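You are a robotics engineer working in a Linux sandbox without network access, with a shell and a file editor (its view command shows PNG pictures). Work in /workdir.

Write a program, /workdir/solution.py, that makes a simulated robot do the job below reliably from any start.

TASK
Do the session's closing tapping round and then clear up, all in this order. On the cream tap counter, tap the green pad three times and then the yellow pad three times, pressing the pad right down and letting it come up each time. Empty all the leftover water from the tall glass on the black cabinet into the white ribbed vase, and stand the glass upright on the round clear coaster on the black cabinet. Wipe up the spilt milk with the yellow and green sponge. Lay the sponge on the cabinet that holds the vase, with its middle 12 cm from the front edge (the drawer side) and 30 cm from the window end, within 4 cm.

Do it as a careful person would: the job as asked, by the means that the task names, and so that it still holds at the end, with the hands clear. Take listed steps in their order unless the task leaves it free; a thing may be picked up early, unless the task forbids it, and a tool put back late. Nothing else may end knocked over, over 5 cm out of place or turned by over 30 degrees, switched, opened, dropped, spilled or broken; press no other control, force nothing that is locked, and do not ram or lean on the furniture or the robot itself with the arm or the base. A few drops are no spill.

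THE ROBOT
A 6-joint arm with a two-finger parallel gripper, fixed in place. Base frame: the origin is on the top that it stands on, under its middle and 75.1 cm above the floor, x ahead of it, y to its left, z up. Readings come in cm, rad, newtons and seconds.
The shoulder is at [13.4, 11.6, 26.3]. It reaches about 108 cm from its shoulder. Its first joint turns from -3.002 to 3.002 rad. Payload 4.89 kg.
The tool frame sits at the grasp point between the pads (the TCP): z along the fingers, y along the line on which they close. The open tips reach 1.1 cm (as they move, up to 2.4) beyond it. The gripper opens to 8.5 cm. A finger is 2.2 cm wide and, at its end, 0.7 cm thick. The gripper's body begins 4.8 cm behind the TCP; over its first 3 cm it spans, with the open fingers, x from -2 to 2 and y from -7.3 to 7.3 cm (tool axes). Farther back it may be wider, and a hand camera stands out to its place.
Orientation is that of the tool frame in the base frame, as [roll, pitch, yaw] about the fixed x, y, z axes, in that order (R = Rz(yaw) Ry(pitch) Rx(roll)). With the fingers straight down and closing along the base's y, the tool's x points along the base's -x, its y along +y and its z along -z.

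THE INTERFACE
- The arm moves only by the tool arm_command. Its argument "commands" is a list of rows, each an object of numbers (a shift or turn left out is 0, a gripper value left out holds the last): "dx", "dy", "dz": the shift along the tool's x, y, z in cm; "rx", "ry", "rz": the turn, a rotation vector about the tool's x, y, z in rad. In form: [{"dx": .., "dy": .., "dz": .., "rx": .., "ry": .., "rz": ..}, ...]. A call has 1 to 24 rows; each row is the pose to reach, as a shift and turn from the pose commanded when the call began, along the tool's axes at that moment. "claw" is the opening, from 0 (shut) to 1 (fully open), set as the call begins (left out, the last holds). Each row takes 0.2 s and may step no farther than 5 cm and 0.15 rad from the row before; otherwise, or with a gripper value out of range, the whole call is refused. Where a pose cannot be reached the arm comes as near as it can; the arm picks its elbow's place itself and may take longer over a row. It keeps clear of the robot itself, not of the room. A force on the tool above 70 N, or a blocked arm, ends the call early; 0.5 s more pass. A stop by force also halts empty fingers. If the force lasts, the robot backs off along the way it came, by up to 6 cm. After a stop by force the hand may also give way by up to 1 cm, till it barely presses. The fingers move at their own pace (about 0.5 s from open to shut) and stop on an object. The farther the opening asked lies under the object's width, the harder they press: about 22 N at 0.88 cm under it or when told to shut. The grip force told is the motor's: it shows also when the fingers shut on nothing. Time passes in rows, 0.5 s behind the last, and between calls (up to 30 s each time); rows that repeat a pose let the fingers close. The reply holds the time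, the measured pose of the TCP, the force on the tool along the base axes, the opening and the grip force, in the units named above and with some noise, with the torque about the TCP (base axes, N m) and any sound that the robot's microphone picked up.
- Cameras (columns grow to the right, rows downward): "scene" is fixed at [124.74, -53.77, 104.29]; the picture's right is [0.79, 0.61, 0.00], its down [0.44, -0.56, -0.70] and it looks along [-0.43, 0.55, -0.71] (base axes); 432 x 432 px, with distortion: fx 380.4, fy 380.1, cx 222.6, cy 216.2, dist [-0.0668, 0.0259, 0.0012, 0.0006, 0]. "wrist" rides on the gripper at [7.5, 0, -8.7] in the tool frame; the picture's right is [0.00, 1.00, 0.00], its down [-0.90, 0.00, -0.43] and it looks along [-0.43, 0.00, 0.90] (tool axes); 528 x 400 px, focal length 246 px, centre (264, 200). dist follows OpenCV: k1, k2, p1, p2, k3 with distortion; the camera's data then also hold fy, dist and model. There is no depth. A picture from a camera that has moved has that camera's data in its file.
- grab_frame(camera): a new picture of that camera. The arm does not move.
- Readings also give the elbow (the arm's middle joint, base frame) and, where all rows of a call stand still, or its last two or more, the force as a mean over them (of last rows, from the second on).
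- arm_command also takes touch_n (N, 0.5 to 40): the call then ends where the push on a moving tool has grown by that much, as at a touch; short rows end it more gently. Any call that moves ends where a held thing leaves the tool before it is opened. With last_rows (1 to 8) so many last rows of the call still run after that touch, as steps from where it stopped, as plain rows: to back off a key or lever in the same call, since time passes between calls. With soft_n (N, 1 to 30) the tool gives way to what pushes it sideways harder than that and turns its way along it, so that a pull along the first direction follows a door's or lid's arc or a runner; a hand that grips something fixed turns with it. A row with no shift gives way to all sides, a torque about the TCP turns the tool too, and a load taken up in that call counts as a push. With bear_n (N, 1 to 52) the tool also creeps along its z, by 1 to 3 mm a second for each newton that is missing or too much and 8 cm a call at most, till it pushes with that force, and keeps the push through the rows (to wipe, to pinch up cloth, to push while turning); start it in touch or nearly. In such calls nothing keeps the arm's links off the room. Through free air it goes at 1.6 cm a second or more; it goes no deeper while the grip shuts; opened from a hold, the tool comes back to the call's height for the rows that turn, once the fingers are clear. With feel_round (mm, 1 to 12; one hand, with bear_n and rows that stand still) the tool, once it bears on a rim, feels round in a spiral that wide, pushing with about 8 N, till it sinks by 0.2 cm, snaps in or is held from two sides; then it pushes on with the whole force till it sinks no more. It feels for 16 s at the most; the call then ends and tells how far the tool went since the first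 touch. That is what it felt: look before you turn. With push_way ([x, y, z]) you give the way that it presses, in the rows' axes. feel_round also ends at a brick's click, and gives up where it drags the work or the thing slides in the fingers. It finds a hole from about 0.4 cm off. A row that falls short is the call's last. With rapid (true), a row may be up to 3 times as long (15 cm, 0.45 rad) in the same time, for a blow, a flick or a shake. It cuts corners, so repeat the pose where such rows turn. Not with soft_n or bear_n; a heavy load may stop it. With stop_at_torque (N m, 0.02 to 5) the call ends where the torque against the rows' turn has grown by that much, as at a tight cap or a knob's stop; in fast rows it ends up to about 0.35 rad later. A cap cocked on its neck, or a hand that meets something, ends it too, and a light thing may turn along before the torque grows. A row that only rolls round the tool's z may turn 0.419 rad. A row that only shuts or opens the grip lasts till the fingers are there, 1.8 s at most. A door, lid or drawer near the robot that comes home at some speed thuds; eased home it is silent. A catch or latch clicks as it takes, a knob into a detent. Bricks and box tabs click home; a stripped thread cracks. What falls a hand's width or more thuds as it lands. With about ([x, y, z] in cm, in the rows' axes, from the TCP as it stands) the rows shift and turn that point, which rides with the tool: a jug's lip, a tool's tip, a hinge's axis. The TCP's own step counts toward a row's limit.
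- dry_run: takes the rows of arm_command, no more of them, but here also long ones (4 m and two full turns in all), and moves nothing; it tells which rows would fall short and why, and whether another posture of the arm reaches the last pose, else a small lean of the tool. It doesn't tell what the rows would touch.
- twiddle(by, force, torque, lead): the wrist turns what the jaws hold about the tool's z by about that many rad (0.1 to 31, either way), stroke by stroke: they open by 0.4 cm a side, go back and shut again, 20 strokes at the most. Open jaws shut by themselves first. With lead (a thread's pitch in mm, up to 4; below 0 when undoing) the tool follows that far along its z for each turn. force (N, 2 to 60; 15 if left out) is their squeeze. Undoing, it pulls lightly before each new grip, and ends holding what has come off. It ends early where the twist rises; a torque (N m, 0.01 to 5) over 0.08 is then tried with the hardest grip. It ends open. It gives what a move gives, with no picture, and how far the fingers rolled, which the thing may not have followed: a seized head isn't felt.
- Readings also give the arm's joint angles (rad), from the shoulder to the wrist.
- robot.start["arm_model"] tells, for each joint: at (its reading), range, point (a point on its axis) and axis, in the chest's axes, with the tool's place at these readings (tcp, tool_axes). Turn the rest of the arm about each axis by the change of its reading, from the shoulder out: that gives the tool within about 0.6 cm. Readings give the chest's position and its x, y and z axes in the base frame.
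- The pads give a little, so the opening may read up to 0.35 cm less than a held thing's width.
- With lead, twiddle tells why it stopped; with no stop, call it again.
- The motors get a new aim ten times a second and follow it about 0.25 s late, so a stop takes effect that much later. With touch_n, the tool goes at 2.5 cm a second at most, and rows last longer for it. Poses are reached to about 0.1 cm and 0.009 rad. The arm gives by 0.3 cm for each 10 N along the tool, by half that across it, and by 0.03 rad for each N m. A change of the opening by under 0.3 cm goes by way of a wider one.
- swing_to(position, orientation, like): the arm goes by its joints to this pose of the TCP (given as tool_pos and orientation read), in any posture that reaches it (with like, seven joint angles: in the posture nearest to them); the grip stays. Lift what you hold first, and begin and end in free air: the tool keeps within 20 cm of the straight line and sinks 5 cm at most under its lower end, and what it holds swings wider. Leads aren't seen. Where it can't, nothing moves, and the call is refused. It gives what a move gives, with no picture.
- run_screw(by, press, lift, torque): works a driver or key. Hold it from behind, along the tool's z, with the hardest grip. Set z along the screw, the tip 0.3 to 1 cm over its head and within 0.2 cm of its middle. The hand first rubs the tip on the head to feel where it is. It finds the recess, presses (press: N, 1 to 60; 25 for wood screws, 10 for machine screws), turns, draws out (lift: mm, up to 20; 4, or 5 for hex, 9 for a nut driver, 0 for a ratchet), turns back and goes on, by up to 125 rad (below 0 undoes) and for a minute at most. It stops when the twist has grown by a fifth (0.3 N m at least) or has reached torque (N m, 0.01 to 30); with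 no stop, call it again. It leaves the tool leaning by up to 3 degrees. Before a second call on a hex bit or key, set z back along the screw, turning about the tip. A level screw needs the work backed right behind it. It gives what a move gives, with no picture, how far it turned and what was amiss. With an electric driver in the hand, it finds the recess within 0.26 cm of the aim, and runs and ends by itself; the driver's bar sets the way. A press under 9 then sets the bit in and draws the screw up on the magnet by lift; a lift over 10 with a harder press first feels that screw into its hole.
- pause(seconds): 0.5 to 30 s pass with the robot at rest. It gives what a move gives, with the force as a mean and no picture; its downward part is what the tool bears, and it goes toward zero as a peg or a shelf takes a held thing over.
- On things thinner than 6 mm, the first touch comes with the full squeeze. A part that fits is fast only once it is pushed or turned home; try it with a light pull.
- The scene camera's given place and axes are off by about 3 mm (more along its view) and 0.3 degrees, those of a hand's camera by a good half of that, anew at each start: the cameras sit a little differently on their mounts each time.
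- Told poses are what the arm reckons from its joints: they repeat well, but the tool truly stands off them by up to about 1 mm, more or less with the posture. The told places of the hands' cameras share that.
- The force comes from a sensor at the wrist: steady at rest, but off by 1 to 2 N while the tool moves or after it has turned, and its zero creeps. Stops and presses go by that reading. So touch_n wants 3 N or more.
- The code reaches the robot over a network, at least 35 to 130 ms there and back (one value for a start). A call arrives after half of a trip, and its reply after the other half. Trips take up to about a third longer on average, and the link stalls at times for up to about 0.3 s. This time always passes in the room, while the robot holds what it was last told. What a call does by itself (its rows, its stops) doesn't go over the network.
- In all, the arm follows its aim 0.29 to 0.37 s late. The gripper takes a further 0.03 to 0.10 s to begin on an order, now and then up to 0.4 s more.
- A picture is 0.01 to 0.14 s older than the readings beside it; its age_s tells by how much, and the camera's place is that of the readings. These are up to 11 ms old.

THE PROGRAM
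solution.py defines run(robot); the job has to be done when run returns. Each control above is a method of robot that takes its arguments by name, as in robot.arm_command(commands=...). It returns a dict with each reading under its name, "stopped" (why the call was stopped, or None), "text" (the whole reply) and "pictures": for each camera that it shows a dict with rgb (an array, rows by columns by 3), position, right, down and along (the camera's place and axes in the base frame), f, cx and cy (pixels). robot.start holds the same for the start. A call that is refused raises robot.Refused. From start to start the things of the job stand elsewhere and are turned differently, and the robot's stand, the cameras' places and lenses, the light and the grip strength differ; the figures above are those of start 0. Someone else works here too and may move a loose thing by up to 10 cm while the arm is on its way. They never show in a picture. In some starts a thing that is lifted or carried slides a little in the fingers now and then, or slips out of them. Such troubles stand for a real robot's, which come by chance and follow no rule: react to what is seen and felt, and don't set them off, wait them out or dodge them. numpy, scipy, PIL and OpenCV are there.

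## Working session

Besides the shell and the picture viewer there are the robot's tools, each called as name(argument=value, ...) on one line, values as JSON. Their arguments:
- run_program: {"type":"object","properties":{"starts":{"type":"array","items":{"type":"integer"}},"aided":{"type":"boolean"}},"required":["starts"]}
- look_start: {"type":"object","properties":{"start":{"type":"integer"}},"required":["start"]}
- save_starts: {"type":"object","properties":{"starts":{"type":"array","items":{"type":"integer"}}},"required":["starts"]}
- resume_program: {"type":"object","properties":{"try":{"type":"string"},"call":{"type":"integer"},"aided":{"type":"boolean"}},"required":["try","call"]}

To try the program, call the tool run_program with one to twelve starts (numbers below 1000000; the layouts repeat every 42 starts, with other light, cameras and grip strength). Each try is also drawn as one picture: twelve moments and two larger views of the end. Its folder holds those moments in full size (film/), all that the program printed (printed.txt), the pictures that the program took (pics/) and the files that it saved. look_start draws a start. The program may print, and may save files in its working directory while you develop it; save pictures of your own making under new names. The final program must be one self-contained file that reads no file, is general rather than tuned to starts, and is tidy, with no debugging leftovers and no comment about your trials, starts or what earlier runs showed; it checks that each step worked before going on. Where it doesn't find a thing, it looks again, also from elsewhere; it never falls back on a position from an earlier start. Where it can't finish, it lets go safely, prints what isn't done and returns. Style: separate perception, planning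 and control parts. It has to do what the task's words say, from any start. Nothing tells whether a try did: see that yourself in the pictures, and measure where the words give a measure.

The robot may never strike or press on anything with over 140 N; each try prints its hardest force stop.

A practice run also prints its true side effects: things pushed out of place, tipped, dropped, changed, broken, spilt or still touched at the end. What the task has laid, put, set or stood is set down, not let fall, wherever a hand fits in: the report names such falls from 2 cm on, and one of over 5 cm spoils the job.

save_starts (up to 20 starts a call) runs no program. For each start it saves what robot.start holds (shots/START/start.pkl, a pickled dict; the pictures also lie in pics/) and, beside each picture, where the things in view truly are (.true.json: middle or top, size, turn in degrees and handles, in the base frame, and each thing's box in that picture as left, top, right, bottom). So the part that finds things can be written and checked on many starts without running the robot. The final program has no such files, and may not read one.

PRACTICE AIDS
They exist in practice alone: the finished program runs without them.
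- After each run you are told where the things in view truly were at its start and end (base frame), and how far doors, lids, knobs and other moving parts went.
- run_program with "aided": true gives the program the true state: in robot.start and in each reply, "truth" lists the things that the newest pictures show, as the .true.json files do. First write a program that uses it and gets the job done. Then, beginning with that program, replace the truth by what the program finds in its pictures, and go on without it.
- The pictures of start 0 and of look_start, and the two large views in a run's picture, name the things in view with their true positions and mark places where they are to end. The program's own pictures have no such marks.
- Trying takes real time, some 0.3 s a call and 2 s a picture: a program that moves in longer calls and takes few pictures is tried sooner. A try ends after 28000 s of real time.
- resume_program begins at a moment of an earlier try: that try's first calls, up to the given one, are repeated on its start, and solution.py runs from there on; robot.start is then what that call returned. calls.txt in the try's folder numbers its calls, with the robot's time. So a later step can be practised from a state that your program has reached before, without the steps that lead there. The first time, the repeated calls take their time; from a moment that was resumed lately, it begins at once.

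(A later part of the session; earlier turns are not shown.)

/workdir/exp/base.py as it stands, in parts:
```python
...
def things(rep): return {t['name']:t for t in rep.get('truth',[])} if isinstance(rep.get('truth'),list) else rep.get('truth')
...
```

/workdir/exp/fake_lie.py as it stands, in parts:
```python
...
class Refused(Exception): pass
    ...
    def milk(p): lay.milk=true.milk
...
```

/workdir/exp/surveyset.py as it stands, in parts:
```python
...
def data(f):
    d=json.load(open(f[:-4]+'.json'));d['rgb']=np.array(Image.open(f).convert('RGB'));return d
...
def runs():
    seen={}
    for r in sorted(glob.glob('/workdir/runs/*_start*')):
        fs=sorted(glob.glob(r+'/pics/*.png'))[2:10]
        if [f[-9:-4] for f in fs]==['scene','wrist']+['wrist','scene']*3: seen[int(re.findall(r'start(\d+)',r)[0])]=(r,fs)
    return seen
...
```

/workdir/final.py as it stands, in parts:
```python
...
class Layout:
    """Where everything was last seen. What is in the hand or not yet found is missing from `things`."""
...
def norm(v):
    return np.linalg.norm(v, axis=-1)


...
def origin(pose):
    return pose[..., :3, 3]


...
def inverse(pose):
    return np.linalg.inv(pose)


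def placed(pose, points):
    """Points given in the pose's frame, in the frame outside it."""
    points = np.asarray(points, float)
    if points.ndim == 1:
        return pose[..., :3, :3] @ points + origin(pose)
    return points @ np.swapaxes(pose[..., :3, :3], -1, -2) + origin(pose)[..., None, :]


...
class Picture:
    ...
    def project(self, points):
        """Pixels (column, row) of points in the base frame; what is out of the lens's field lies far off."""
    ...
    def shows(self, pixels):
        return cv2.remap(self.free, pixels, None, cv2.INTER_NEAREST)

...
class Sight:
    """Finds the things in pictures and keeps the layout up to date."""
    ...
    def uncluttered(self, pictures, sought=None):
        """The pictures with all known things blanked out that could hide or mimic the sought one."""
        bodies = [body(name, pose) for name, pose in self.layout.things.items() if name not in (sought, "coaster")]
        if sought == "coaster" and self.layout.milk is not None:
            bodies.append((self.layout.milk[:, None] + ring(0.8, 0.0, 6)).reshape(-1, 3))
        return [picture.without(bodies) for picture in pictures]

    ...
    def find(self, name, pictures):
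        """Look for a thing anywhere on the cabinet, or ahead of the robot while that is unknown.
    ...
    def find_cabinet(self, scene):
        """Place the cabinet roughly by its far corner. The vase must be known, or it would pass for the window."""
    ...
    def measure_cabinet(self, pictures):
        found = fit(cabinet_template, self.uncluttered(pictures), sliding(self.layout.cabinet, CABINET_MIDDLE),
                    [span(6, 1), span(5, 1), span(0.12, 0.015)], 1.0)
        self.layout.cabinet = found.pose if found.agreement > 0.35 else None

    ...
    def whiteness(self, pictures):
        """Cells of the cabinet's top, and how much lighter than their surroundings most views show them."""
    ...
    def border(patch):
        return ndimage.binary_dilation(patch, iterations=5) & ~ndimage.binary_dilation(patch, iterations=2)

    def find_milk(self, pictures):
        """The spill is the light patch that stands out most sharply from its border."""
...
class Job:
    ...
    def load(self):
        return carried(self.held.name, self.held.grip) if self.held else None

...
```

View /workdir/tmp/a.png

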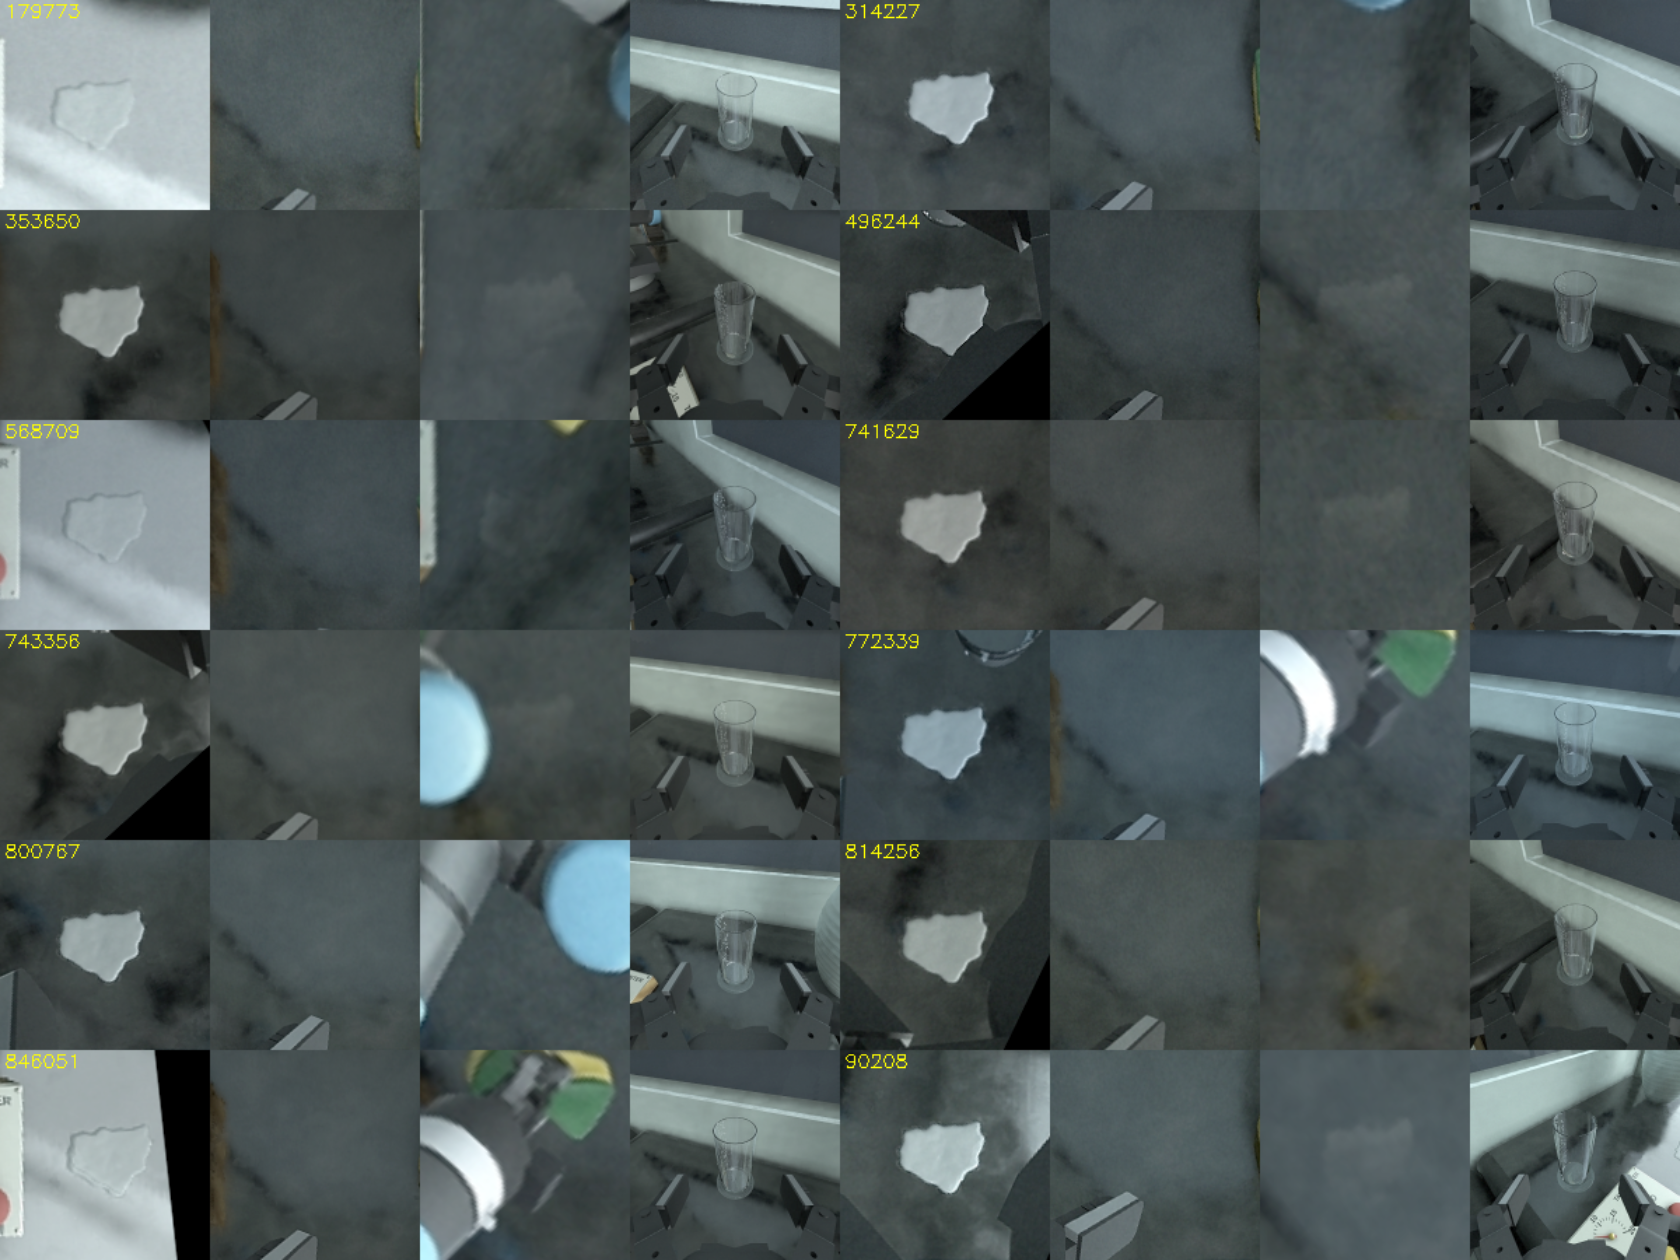

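run_program(starts=[662591,566712,202991,541539,30224,60931,84470,694959,883008,66873,505382,608274])

```text
start 662591: the program ran to its end; ended at 230 s after 135 calls; force stops 0; side effects: sponge was laid on the spill, not wiped over it; picture: runs/047_start662591/film.png
truly, at the start (base frame, cm): green tapping pad middle [27.7, -33.4, 4.3], slid to -0.0 (shut 0.0, open 0.6); yellow tapping pad middle [32.7, -38.3, 4.3], slid to -0.0 (shut 0.0, open 0.6); tall glass middle [63.1, -36.8, 7.9], turned -135.0 degrees; ribbed vase middle [84.5, -59.2, 13.6], turned -45.0 degrees; glass coaster middle [52.0, -23.3, 0.5], turned 86.0 degrees; sponge middle [69.0, -72.3, 1.6]; right cabinet top top [60.7, -42.4, 0.0], turned -45.0 degrees
truly, at the end (base frame, cm): green tapping pad middle [27.7, -33.4, 4.3], slid to -0.0 (shut 0.0, open 0.6); yellow tapping pad middle [32.7, -38.3, 4.3], slid to -0.0 (shut 0.0, open 0.6); tall glass middle [51.9, -23.1, 8.4], turned -106.0 degrees; ribbed vase middle [84.5, -59.2, 13.6], turned -45.0 degrees; sponge middle [62.3, -62.8, 1.6]; right cabinet top top [60.7, -42.4, 0.0], turned -45.0 degrees; red tapping pad middle [37.6, -43.3, 4.3], slid to -0.0 (shut 0.0, open 0.6); zero button middle [41.2, -37.3, 4.2], slid to -0.0 (shut 0.0, open 0.6); right cabinet upper drawer middle [56.5, -46.6, -22.7], slid to 0.0 (shut 0.0, open 40.0); tap counter middle [35.5, -35.5, 1.8], turned -45.0 degrees
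truly, parts that move: green tapping pad slides from 0 (shut) to 6 (open) mm: -0 at the start, -0 to 6 on the way, -0 at the end; yellow tapping pad slides from 0 (shut) to 6 (open) mm: -0 at the start, -0 to 6 on the way, -0 at the end; zero button slides from 0 (shut) to 6 (open) mm: -0 at the start, -0 to -0 on the way, -0 at the end; red tapping pad slides from 0 (shut) to 6 (open) mm: -0 at the start, -0 to -0 on the way, -0 at the end; counter pointer turns from 0 (shut) to 243 (open) degrees: 0 at the start, 0 to 72.9 on the way, 72.9 at the end; right cabinet upper drawer slides from 0 (shut) to 400 (open) mm: 0 at the start, 0 to 0 on the way, 0 at the end
Stopped: there is no room to wipe. Not done: wipe up the milk; lay the sponge in its place.

start 566712: the program ran to its end; ended at 248 s after 139 calls; force stops 0; side effects: none; picture: runs/047_start566712/film.png
truly, at the start (base frame, cm): green tapping pad middle [36.4, -9.0, 3.9], slid to -0.0 (shut 0.0, open 0.6); yellow tapping pad middle [43.4, -9.0, 4.1], slid to -0.0 (shut 0.0, open 0.6); tall glass middle [58.5, 25.8, 7.9], turned 134.0 degrees; ribbed vase middle [95.1, 12.9, 13.6], turned 0.0 degrees; glass coaster middle [42.8, 14.3, 0.5], turned 40.0 degrees; sponge middle [93.5, -7.2, 1.6]; right cabinet top top [77.9, 8.0, 0.0], turned 0.0 degrees
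truly, at the end (base frame, cm): green tapping pad middle [36.4, -9.0, 3.9], slid to -0.0 (shut 0.0, open 0.6); tall glass middle [42.5, 14.3, 8.4], turned 149.0 degrees; ribbed vase middle [95.1, 12.9, 13.6], turned 0.0 degrees; sponge middle [93.3, -5.2, 1.6]; right cabinet top top [77.9, 8.0, 0.0], turned 0.0 degrees
truly, parts that move: green tapping pad slides from 0 (shut) to 6 (open) mm: -0 at the start, -0 to 6 on the way, -0 at the end; yellow tapping pad slides from 0 (shut) to 6 (open) mm: -0 at the start, -0 to 6 on the way, -0 at the end; red tapping pad slides from 0 (shut) to 6 (open) mm: -0 at the start, -0 to -0 on the way, -0 at the end; zero button slides from 0 (shut) to 6 (open) mm: -0 at the start, -0 to -0 on the way, -0 at the end; counter pointer turns from 0 (shut) to 243 (open) degrees: 0 at the start, 0 to 72.9 on the way, 72.9 at the end; right cabinet upper drawer slides from 0 (shut) to 400 (open) mm: 0 at the start, 0 to 0 on the way, 0 at the end
The job is done.

start 202991: the program ran to its end; ended at 248 s after 138 calls; force stops 0; side effects: none; picture: runs/047_start202991/film.png
truly, at the start (base frame, cm): green tapping pad middle [44.4, -4.0, 4.3], slid to -0.0 (shut 0.0, open 0.6); yellow tapping pad middle [51.4, -4.0, 4.3], slid to -0.0 (shut 0.0, open 0.6); tall glass middle [84.1, 18.2, 7.9], turned 12.0 degrees; ribbed vase middle [102.8, 17.9, 13.6], turned 0.0 degrees; glass coaster middle [70.2, 12.6, 0.5], turned 156.0 degrees; sponge middle [107.7, -2.1, 1.6]; right cabinet top top [82.9, 13.0, 0.0], turned 0.0 degrees
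truly, at the end (base frame, cm): green tapping pad middle [44.4, -4.0, 4.3], slid to -0.0 (shut 0.0, open 0.6); yellow tapping pad middle [51.4, -4.0, 4.3], slid to -0.0 (shut 0.0, open 0.6); tall glass middle [70.1, 12.9, 8.4], turned 53.0 degrees; ribbed vase middle [102.8, 17.9, 13.6], turned 0.0 degrees; glass coaster middle [70.2, 12.6, 0.5], turned 156.0 degrees; sponge middle [98.8, -0.3, 1.6]; right cabinet top top [82.9, 13.0, 0.0], turned 0.0 degrees; red tapping pad middle [58.4, -4.0, 4.3], slid to -0.0 (shut 0.0, open 0.6); zero button middle [56.7, 2.8, 4.2], slid to -0.0 (shut 0.0, open 0.6)
truly, parts that move: green tapping pad slides from 0 (shut) to 6 (open) mm: -0 at the start, -0 to 6 on the way, -0 at the end; yellow tapping pad slides from 0 (shut) to 6 (open) mm: -0 at the start, -0 to 6 on the way, -0 at the end; zero button slides from 0 (shut) to 6 (open) mm: -0 at the start, -0 to -0 on the way, -0 at the end; red tapping pad slides from 0 (shut) to 6 (open) mm: -0 at the start, -0 to -0 on the way, -0 at the end; counter pointer turns from 0 (shut) to 243 (open) degrees: 0 at the start, 0 to 72.9 on the way, 72.9 at the end; right cabinet upper drawer slides from 0 (shut) to 400 (open) mm: 0 at the start, 0 to 0 on the way, 0 at the end
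The job is done.

start 541539: the program ran to its end; ended at 232 s after 137 calls; force stops 0; side effects: none; picture: runs/047_start541539/film.png
truly, at the start (base frame, cm): green tapping pad middle [48.5, -4.0, 4.3], slid to -0.0 (shut 0.0, open 0.6); yellow tapping pad middle [55.5, -4.0, 4.3], slid to -0.0 (shut 0.0, open 0.6); tall glass middle [62.1, 15.9, 7.9], turned 138.0 degrees; ribbed vase middle [103.6, 18.2, 13.6], turned -90.0 degrees; glass coaster middle [75.2, 26.6, 0.5], turned -19.0 degrees; sponge middle [103.4, -0.6, 1.6]; right cabinet top top [87.9, 13.0, 0.0], turned 0.0 degrees
truly, at the end (base frame, cm): tall glass middle [75.2, 26.7, 8.4], turned 110.0 degrees; ribbed vase middle [103.6, 18.2, 13.6], turned -90.0 degrees; glass coaster middle [75.2, 26.6, 0.5], turned -19.0 degrees; sponge middle [103.9, -0.5, 1.6]; right cabinet top top [87.9, 13.0, 0.0], turned 0.0 degrees; red tapping pad middle [62.5, -4.0, 4.3], slid to -0.0 (shut 0.0, open 0.6); zero button middle [60.8, 2.8, 4.2], slid to -0.0 (shut 0.0, open 0.6); tap counter middle [55.5, 0.0, 1.8], turned 0.0 degrees
truly, parts that move: green tapping pad slides from 0 (shut) to 6 (open) mm: -0 at the start, -0 to 6 on the way, -0 at the end; yellow tapping pad slides from 0 (shut) to 6 (open) mm: -0 at the start, -0 to 6 on the way, -0 at the end; zero button slides from 0 (shut) to 6 (open) mm: -0 at the start, -0 to -0 on the way, -0 at the end; red tapping pad slides from 0 (shut) to 6 (open) mm: -0 at the start, -0 to -0 on the way, -0 at the end; counter pointer turns from 0 (shut) to 243 (open) degrees: 0 at the start, 0 to 72.9 on the way, 72.9 at the end; right cabinet upper drawer slides from 0 (shut) to 400 (open) mm: 0 at the start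, 0 to 0 on the way, 0 at the end
The job is done.

start 30224: the program ran to its end; ended at 237 s after 136 calls; force stops 0; side effects: none; picture: runs/047_start30224/film.png
truly, at the start (base frame, cm): green tapping pad middle [46.7, -9.0, 4.3], slid to -0.0 (shut 0.0, open 0.6); yellow tapping pad middle [53.7, -9.0, 4.3], slid to -0.0 (shut 0.0, open 0.6); tall glass middle [85.2, 17.6, 7.9], turned 103.0 degrees; ribbed vase middle [105.2, 12.9, 13.6], turned 0.0 degrees; glass coaster middle [71.5, 19.2, 0.5], turned 122.0 degrees; sponge middle [101.1, -7.7, 1.6]; right cabinet top top [77.9, 8.0, 0.0], turned 0.0 degrees
truly, at the end (base frame, cm): green tapping pad middle [46.7, -9.0, 4.3], slid to -0.0 (shut 0.0, open 0.6); yellow tapping pad middle [53.7, -9.0, 4.3], slid to -0.0 (shut 0.0, open 0.6); tall glass middle [71.1, 19.3, 8.4], turned 141.0 degrees; ribbed vase middle [105.2, 12.9, 13.6], turned 0.0 degrees; glass coaster middle [71.5, 19.2, 0.5], turned 122.0 degrees; sponge middle [93.5, -5.3, 1.6]; right cabinet top top [77.9, 8.0, 0.0], turned 0.0 degrees; red tapping pad middle [60.7, -9.0, 4.3], slid to -0.0 (shut 0.0, open 0.6); tap counter middle [53.7, -5.0, 1.8], turned 0.0 degrees
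truly, parts that move: green tapping pad slides from 0 (shut) to 6 (open) mm: -0 at the start, -0 to 6 on the way, -0 at the end; yellow tapping pad slides from 0 (shut) to 6 (open) mm: -0 at the start, -0 to 6 on the way, -0 at the end; zero button slides from 0 (shut) to 6 (open) mm: -0 at the start, -0 to -0 on the way, -0 at the end; red tapping pad slides from 0 (shut) to 6 (open) mm: -0 at the start, -0 to -0 on the way, -0 at the end; counter pointer turns from 0 (shut) to 243 (open) degrees: 0 at the start, 0 to 72.9 on the way, 72.9 at the end; right cabinet upper drawer slides from 0 (shut) to 400 (open) mm: 0 at the start, 0 to 0 on the way, 0 at the end
The job is done.

start 60931: the program ran to its end; ended at 248 s after 139 calls; force stops 0; side effects: none; picture: runs/047_start60931/film.png
truly, at the start (base frame, cm): green tapping pad middle [41.1, -9.0, 4.3], slid to -0.0 (shut 0.0, open 0.6); yellow tapping pad middle [48.1, -9.0, 4.3], slid to -0.0 (shut 0.0, open 0.6); tall glass middle [73.4, 22.9, 7.9], turned 20.0 degrees; ribbed vase middle [99.6, 12.9, 13.6], turned 0.0 degrees; glass coaster middle [41.4, 26.3, 0.5], turned -22.0 degrees; sponge middle [100.0, -8.6, 1.6]; right cabinet top top [77.9, 8.0, 0.0], turned 0.0 degrees
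truly, at the end (base frame, cm): green tapping pad middle [41.1, -9.0, 4.3], slid to -0.0 (shut 0.0, open 0.6); yellow tapping pad middle [48.1, -9.0, 4.3], slid to -0.0 (shut 0.0, open 0.6); tall glass middle [41.2, 26.2, 8.4], turned 67.0 degrees; ribbed vase middle [99.6, 12.9, 13.6], turned 0.0 degrees; sponge middle [93.0, -5.5, 1.6]; right cabinet top top [77.9, 8.0, 0.0], turned 0.0 degrees; red tapping pad middle [55.1, -9.0, 4.3], slid to -0.0 (shut 0.0, open 0.6); zero button middle [53.4, -2.2, 4.2], slid to -0.0 (shut 0.0, open 0.6)
truly, parts that move: green tapping pad slides from 0 (shut) to 6 (open) mm: -0 at the start, -0 to 6 on the way, -0 at the end; yellow tapping pad slides from 0 (shut) to 6 (open) mm: -0 at the start, -0 to 6 on the way, -0 at the end; zero button slides from 0 (shut) to 6 (open) mm: -0 at the start, -0 to -0 on the way, -0 at the end; red tapping pad slides from 0 (shut) to 6 (open) mm: -0 at the start, -0 to -0 on the way, -0 at the end; counter pointer turns from 0 (shut) to 243 (open) degrees: 0 at the start, 0 to 72.9 on the way, 72.9 at the end; right cabinet upper drawer slides from 0 (shut) to 400 (open) mm: 0 at the start, 0 to 0 on the way, 0 at the end
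The job is done.

start 84470: the program ran to its end; ended at 245 s after 140 calls; force stops 0; side effects: none; picture: runs/047_start84470/film.png
truly, at the start (base frame, cm): green tapping pad middle [42.5, -9.0, 4.2], slid to -0.0 (shut 0.0, open 0.6); yellow tapping pad middle [49.5, -9.0, 4.2], slid to -0.0 (shut 0.0, open 0.6); tall glass middle [63.4, 24.1, 7.9], turned 140.0 degrees; ribbed vase middle [100.9, 12.1, 13.6], turned -6.0 degrees; glass coaster middle [51.0, 28.8, 0.5], turned 56.0 degrees; sponge middle [103.5, -7.0, 1.6]; right cabinet top top [82.9, 8.0, 0.0], turned 0.0 degrees
truly, at the end (base frame, cm): green tapping pad middle [42.5, -9.0, 4.2], slid to -0.0 (shut 0.0, open 0.6); yellow tapping pad middle [49.5, -9.0, 4.2], slid to -0.0 (shut 0.0, open 0.6); tall glass middle [50.8, 28.6, 8.4], turned 141.0 degrees; ribbed vase middle [100.9, 12.1, 13.6], turned -6.0 degrees; sponge middle [99.8, -5.2, 1.6]; right cabinet top top [82.9, 8.0, 0.0], turned 0.0 degrees; red tapping pad middle [56.5, -9.0, 4.2], slid to -0.0 (shut 0.0, open 0.6)
truly, parts that move: green tapping pad slides from 0 (shut) to 6 (open) mm: -0 at the start, -0 to 6 on the way, -0 at the end; yellow tapping pad slides from 0 (shut) to 6 (open) mm: -0 at the start, -0 to 6 on the way, -0 at the end; zero button slides from 0 (shut) to 6 (open) mm: -0 at the start, -0 to -0 on the way, -0 at the end; red tapping pad slides from 0 (shut) to 6 (open) mm: -0 at the start, -0 to -0 on the way, -0 at the end; counter pointer turns from 0 (shut) to 243 (open) degrees: 0 at the start, 0 to 72.9 on the way, 72.9 at the end; right cabinet upper drawer slides from 0 (shut) to 400 (open) mm: 0 at the start, 0 to 0 on the way, 0 at the end
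The job is done.

start 694959: the program ran to its end; ended at 239 s after 138 calls; force stops 0; side effects: none; picture: runs/047_start694959/film.png
truly, at the start (base frame, cm): green tapping pad middle [44.9, -4.0, 4.3], slid to -0.0 (shut 0.0, open 0.6); yellow tapping pad middle [51.9, -4.0, 4.3], slid to -0.0 (shut 0.0, open 0.6); tall glass middle [81.2, 18.6, 7.9], turned -174.0 degrees; ribbed vase middle [101.8, 19.0, 13.6], turned 97.0 degrees; glass coaster middle [55.6, 35.1, 0.5], turned 15.0 degrees; sponge middle [99.0, -1.2, 1.6]; right cabinet top top [82.9, 13.0, 0.0], turned 0.0 degrees
truly, at the end (base frame, cm): tall glass middle [55.7, 35.1, 8.4], turned 167.0 degrees; ribbed vase middle [101.8, 19.0, 13.6], turned 97.0 degrees; sponge middle [98.2, -0.6, 1.6]; right cabinet top top [82.9, 13.0, 0.0], turned 0.0 degrees; zero button middle [57.2, 2.8, 4.2], slid to -0.0 (shut 0.0, open 0.6)
truly, parts that move: green tapping pad slides from 0 (shut) to 6 (open) mm: -0 at the start, -0 to 6 on the way, -0 at the end; yellow tapping pad slides from 0 (shut) to 6 (open) mm: -0 at the start, -0 to 6 on the way, -0 at the end; red tapping pad slides from 0 (shut) to 6 (open) mm: -0 at the start, -0 to -0 on the way, -0 at the end; zero button slides from 0 (shut) to 6 (open) mm: -0 at the start, -0 to -0 on the way, -0 at the end; counter pointer turns from 0 (shut) to 243 (open) degrees: 0 at the start, 0 to 72.9 on the way, 72.9 at the end; right cabinet upper drawer slides from 0 (shut) to 400 (open) mm: 0 at the start, 0 to 0 on the way, 0 at the end
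The job is done.

start 883008: the program ran to its end; ended at 238 s after 138 calls; force stops 0; side effects: none; picture: runs/047_start883008/film.png
truly, at the start (base frame, cm): green tapping pad middle [45.9, -4.0, 4.3], slid to -0.0 (shut 0.0, open 0.6); yellow tapping pad middle [52.9, -4.0, 4.3], slid to -0.0 (shut 0.0, open 0.6); tall glass middle [86.4, 16.8, 7.9], turned -34.0 degrees; ribbed vase middle [104.4, 17.9, 13.6], turned 0.0 degrees; glass coaster middle [52.7, 23.7, 0.5], turned 66.0 degrees; sponge middle [103.0, -4.0, 1.6]; right cabinet top top [82.9, 13.0, 0.0], turned 0.0 degrees
truly, at the end (base frame, cm): green tapping pad middle [45.9, -4.0, 4.3], slid to -0.0 (shut 0.0, open 0.6); yellow tapping pad middle [52.9, -4.0, 4.3], slid to -0.0 (shut 0.0, open 0.6); tall glass middle [52.8, 23.5, 8.4], turned 43.0 degrees; ribbed vase middle [104.4, 17.9, 13.6], turned 0.0 degrees; sponge middle [98.6, -0.2, 1.6]; right cabinet top top [82.9, 13.0, 0.0], turned 0.0 degrees; red tapping pad middle [59.9, -4.0, 4.3], slid to -0.0 (shut 0.0, open 0.6); zero button middle [58.2, 2.8, 4.2], slid to -0.0 (shut 0.0, open 0.6)
truly, parts that move: green tapping pad slides from 0 (shut) to 6 (open) mm: -0 at the start, -0 to 6 on the way, -0 at the end; yellow tapping pad slides from 0 (shut) to 6 (open) mm: -0 at the start, -0 to 6 on the way, -0 at the end; red tapping pad slides from 0 (shut) to 6 (open) mm: -0 at the start, -0 to -0 on the way, -0 at the end; zero button slides from 0 (shut) to 6 (open) mm: -0 at the start, -0 to -0 on the way, -0 at the end; counter pointer turns from 0 (shut) to 243 (open) degrees: 0 at the start, 0 to 72.9 on the way, 72.9 at the end; right cabinet upper drawer slides from 0 (shut)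 to 400 (open) mm: 0 at the start, 0 to 0 on the way, 0 at the end
The job is done.

start 66873: the program ran to its end; ended at 259 s after 143 calls; force stops 0; side effects: none; picture: runs/047_start66873/film.png
truly, at the start (base frame, cm): green tapping pad middle [52.4, -4.0, 4.3], slid to -0.0 (shut 0.0, open 0.6); yellow tapping pad middle [59.4, -4.0, 4.3], slid to -0.0 (shut 0.0, open 0.6); tall glass middle [79.3, 23.4, 7.9], turned 176.0 degrees; ribbed vase middle [110.9, 17.9, 13.6], turned 0.0 degrees; glass coaster middle [51.3, 30.1, 0.5], turned 0.0 degrees; sponge middle [107.3, -3.4, 1.6]; right cabinet top top [82.9, 13.0, 0.0], turned 0.0 degrees
truly, at the end (base frame, cm): tall glass middle [51.4, 30.2, 8.4], turned -159.0 degrees; ribbed vase middle [110.9, 17.9, 13.6], turned 0.0 degrees; sponge middle [98.7, -0.4, 1.6]; right cabinet top top [82.9, 13.0, 0.0], turned 0.0 degrees; red tapping pad middle [66.4, -4.0, 4.3], slid to -0.0 (shut 0.0, open 0.6); zero button middle [64.7, 2.8, 4.2], slid to -0.0 (shut 0.0, open 0.6); tap counter middle [59.4, 0.0, 1.8], turned 0.0 degrees
truly, parts that move: green tapping pad slides from 0 (shut) to 6 (open) mm: -0 at the start, -0 to 6 on the way, -0 at the end; yellow tapping pad slides from 0 (shut) to 6 (open) mm: -0 at the start, -0 to 6 on the way, -0 at the end; zero button slides from 0 (shut) to 6 (open) mm: -0 at the start, -0 to -0 on the way, -0 at the end; red tapping pad slides from 0 (shut) to 6 (open) mm: -0 at the start, -0 to -0 on the way, -0 at the end; counter pointer turns from 0 (shut) to 243 (open) degrees: 0 at the start, 0 to 72.9 on the way, 72.9 at the end; right cabinet upper drawer slides from 0 (shut) to 400 (open) mm: 0 at the start, 0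 to 0 on the way, 0 at the end
The job is done.

start 505382: the program ran to its end; ended at 253 s after 142 calls; force stops 0; side effects: none; picture: runs/047_start505382/film.png
truly, at the start (base frame, cm): green tapping pad middle [41.9, -4.0, 4.1], slid to -0.0 (shut 0.0, open 0.6); yellow tapping pad middle [48.9, -4.0, 4.2], slid to -0.0 (shut 0.0, open 0.6); tall glass middle [68.8, 7.0, 7.9], turned 25.0 degrees; ribbed vase middle [100.4, 17.9, 13.6], turned 0.0 degrees; glass coaster middle [52.5, 15.4, 0.5], turned -111.0 degrees; sponge middle [99.1, -0.7, 1.6]; right cabinet top top [82.9, 13.0, 0.0], turned 0.0 degrees
truly, at the end (base frame, cm): green tapping pad middle [41.9, -4.0, 4.1], slid to -0.0 (shut 0.0, open 0.6); yellow tapping pad middle [48.9, -4.0, 4.2], slid to -0.0 (shut 0.0, open 0.6); tall glass middle [52.4, 15.4, 8.4], turned 44.0 degrees; ribbed vase middle [100.4, 17.9, 13.6], turned 0.0 degrees; sponge middle [98.7, -0.6, 1.6]; right cabinet top top [82.9, 13.0, 0.0], turned 0.0 degrees; red tapping pad middle [55.9, -4.0, 4.2], slid to -0.0 (shut 0.0, open 0.6)
truly, parts that move: green tapping pad slides from 0 (shut) to 6 (open) mm: -0 at the start, -0 to 6 on the way, -0 at the end; yellow tapping pad slides from 0 (shut) to 6 (open) mm: -0 at the start, -0 to 6 on the way, -0 at the end; red tapping pad slides from 0 (shut) to 6 (open) mm: -0 at the start, -0 to -0 on the way, -0 at the end; zero button slides from 0 (shut) to 6 (open) mm: -0 at the start, -0 to -0 on the way, -0 at the end; counter pointer turns from 0 (shut) to 243 (open) degrees: 0 at the start, 0 to 72.9 on the way, 72.9 at the end; right cabinet upper drawer slides from 0 (shut) to 400 (open) mm: 0 at the start, 0 to 0 on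 the way, 0 at the end
The job is done.

start 608274: the program ran to its end; ended at 256 s after 139 calls; force stops 0; side effects: none; picture: runs/047_start608274/film.png
truly, at the start (base frame, cm): green tapping pad middle [42.3, -4.0, 4.1], slid to -0.0 (shut 0.0, open 0.6); yellow tapping pad middle [49.3, -4.0, 4.2], slid to -0.0 (shut 0.0, open 0.6); tall glass middle [71.9, 25.0, 7.9], turned 38.0 degrees; ribbed vase middle [106.2, 18.1, 13.6], turned 85.0 degrees; glass coaster middle [49.6, 19.0, 0.5], turned -112.0 degrees; sponge middle [103.0, -4.0, 1.6]; right cabinet top top [82.9, 13.0, 0.0], turned 0.0 degrees
truly, at the end (base frame, cm): green tapping pad middle [42.3, -4.0, 4.1], slid to -0.0 (shut 0.0, open 0.6); yellow tapping pad middle [49.3, -4.0, 4.2], slid to -0.0 (shut 0.0, open 0.6); tall glass middle [49.5, 19.2, 8.4], turned 63.0 degrees; ribbed vase middle [106.2, 18.1, 13.6], turned 85.0 degrees; sponge middle [98.5, -0.7, 1.6]; right cabinet top top [82.9, 13.0, 0.0], turned 0.0 degrees; red tapping pad middle [56.3, -4.0, 4.2], slid to -0.0 (shut 0.0, open 0.6)
truly, parts that move: green tapping pad slides from 0 (shut) to 6 (open) mm: -0 at the start, -0 to 6 on the way, -0 at the end; yellow tapping pad slides from 0 (shut) to 6 (open) mm: -0 at the start, -0 to 6 on the way, -0 at the end; red tapping pad slides from 0 (shut) to 6 (open) mm: -0 at the start, -0 to -0 on the way, -0 at the end; zero button slides from 0 (shut) to 6 (open) mm: -0 at the start, -0 to -0 on the way, -0 at the end; counter pointer turns from 0 (shut) to 243 (open) degrees: 0 at the start, 0 to 72.9 on the way, 72.9 at the end; right cabinet upper drawer slides from 0 (shut) to 400 (open) mm: 0 at the start, 0 to 0 on the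 way, 0 at the end
The job is done.
```

```bash
cd /workdir; cat > exp/t_milk1.py <<'E'
from exp.surveyset import *
import sys
n=int(sys.argv[1]);r,fs=runs()[n];K,P,T,cab=load(n,fs)
lay=Layout();S=Sight(lay)
for k in ('vase','counter','sponge'): S.find(k,P[:2])
S.find_cabinet(P[1]);S.measure_cabinet(P[:2]);S.measure_cabinet(P[2:]);print(err(lay.cabinet,cab))
for k in ('vase','counter','sponge','glass'): S.find(k,P[2:])
S.find_milk(P[2:]);S.find('coaster',P[2:])
print({k:norm(origin(v)-origin(T[k])).round(1) for k,v in lay.things.items()})
print('milk',placed(inverse(cab),lay.milk.mean(0)).round(1),len(lay.milk)*.16)
cells,white=S.whiteness(P[2:])
labels, count = ndimage.label(ndimage.binary_opening(white.filled(0) > 0.45, iterations=2))
for patch in (labels == l for l in range(1, count + 1)):
    print(placed(inverse(cab),cells[patch].mean(0)).round(1),'area %.0f'%(patch.sum()*.16),'in %.2f border %.2f'%(np.median(white.filled(0)[patch]),np.percentile(white.filled(0.6)[S.border(patch)], 70)),'masked border %.2f'%white.mask[S.border(patch)].mean())
ims=[]
for f,u in zip([fs[i] for i in (2,3,4,5,6,7)],S.uncluttered(P[2:])):
    pix=u.project(cells);im=cv2.remap(data(f)['rgb'],pix,None,cv2.INTER_LINEAR);im[u.shows(pix)==0]=(60,0,0);ims.append(im[::-1])
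w=np.dstack([np.clip(white.filled(0)*200,0,255).astype(np.uint8)]*3);w[white.mask]=(60,0,0);ims+=[w[::-1]];v=w.copy();v[KDTree(lay.milk).query(cells)[0]<0.1]=(0,255,0);ims+=[v[::-1]]
Image.fromarray(cv2.resize(np.vstack([np.hstack(ims[0::2]),np.hstack(ims[1::2])]),None,fx=2.3,fy=2.3)).save('tmp/a.png')
E
./py exp/t_milk1.py 662591
```

```text
[-0.6  0.2  0.1]
{'vase': np.float64(0.4), 'counter': np.float64(0.1), 'sponge': np.float64(0.3), 'glass': np.float64(0.2), 'coaster': np.float64(0.3)}
milk [-46.7  11.3   0. ] 46.4
[-46.7  11.3   0. ] area 46 in 0.85 border 0.06 masked border 0.00
```

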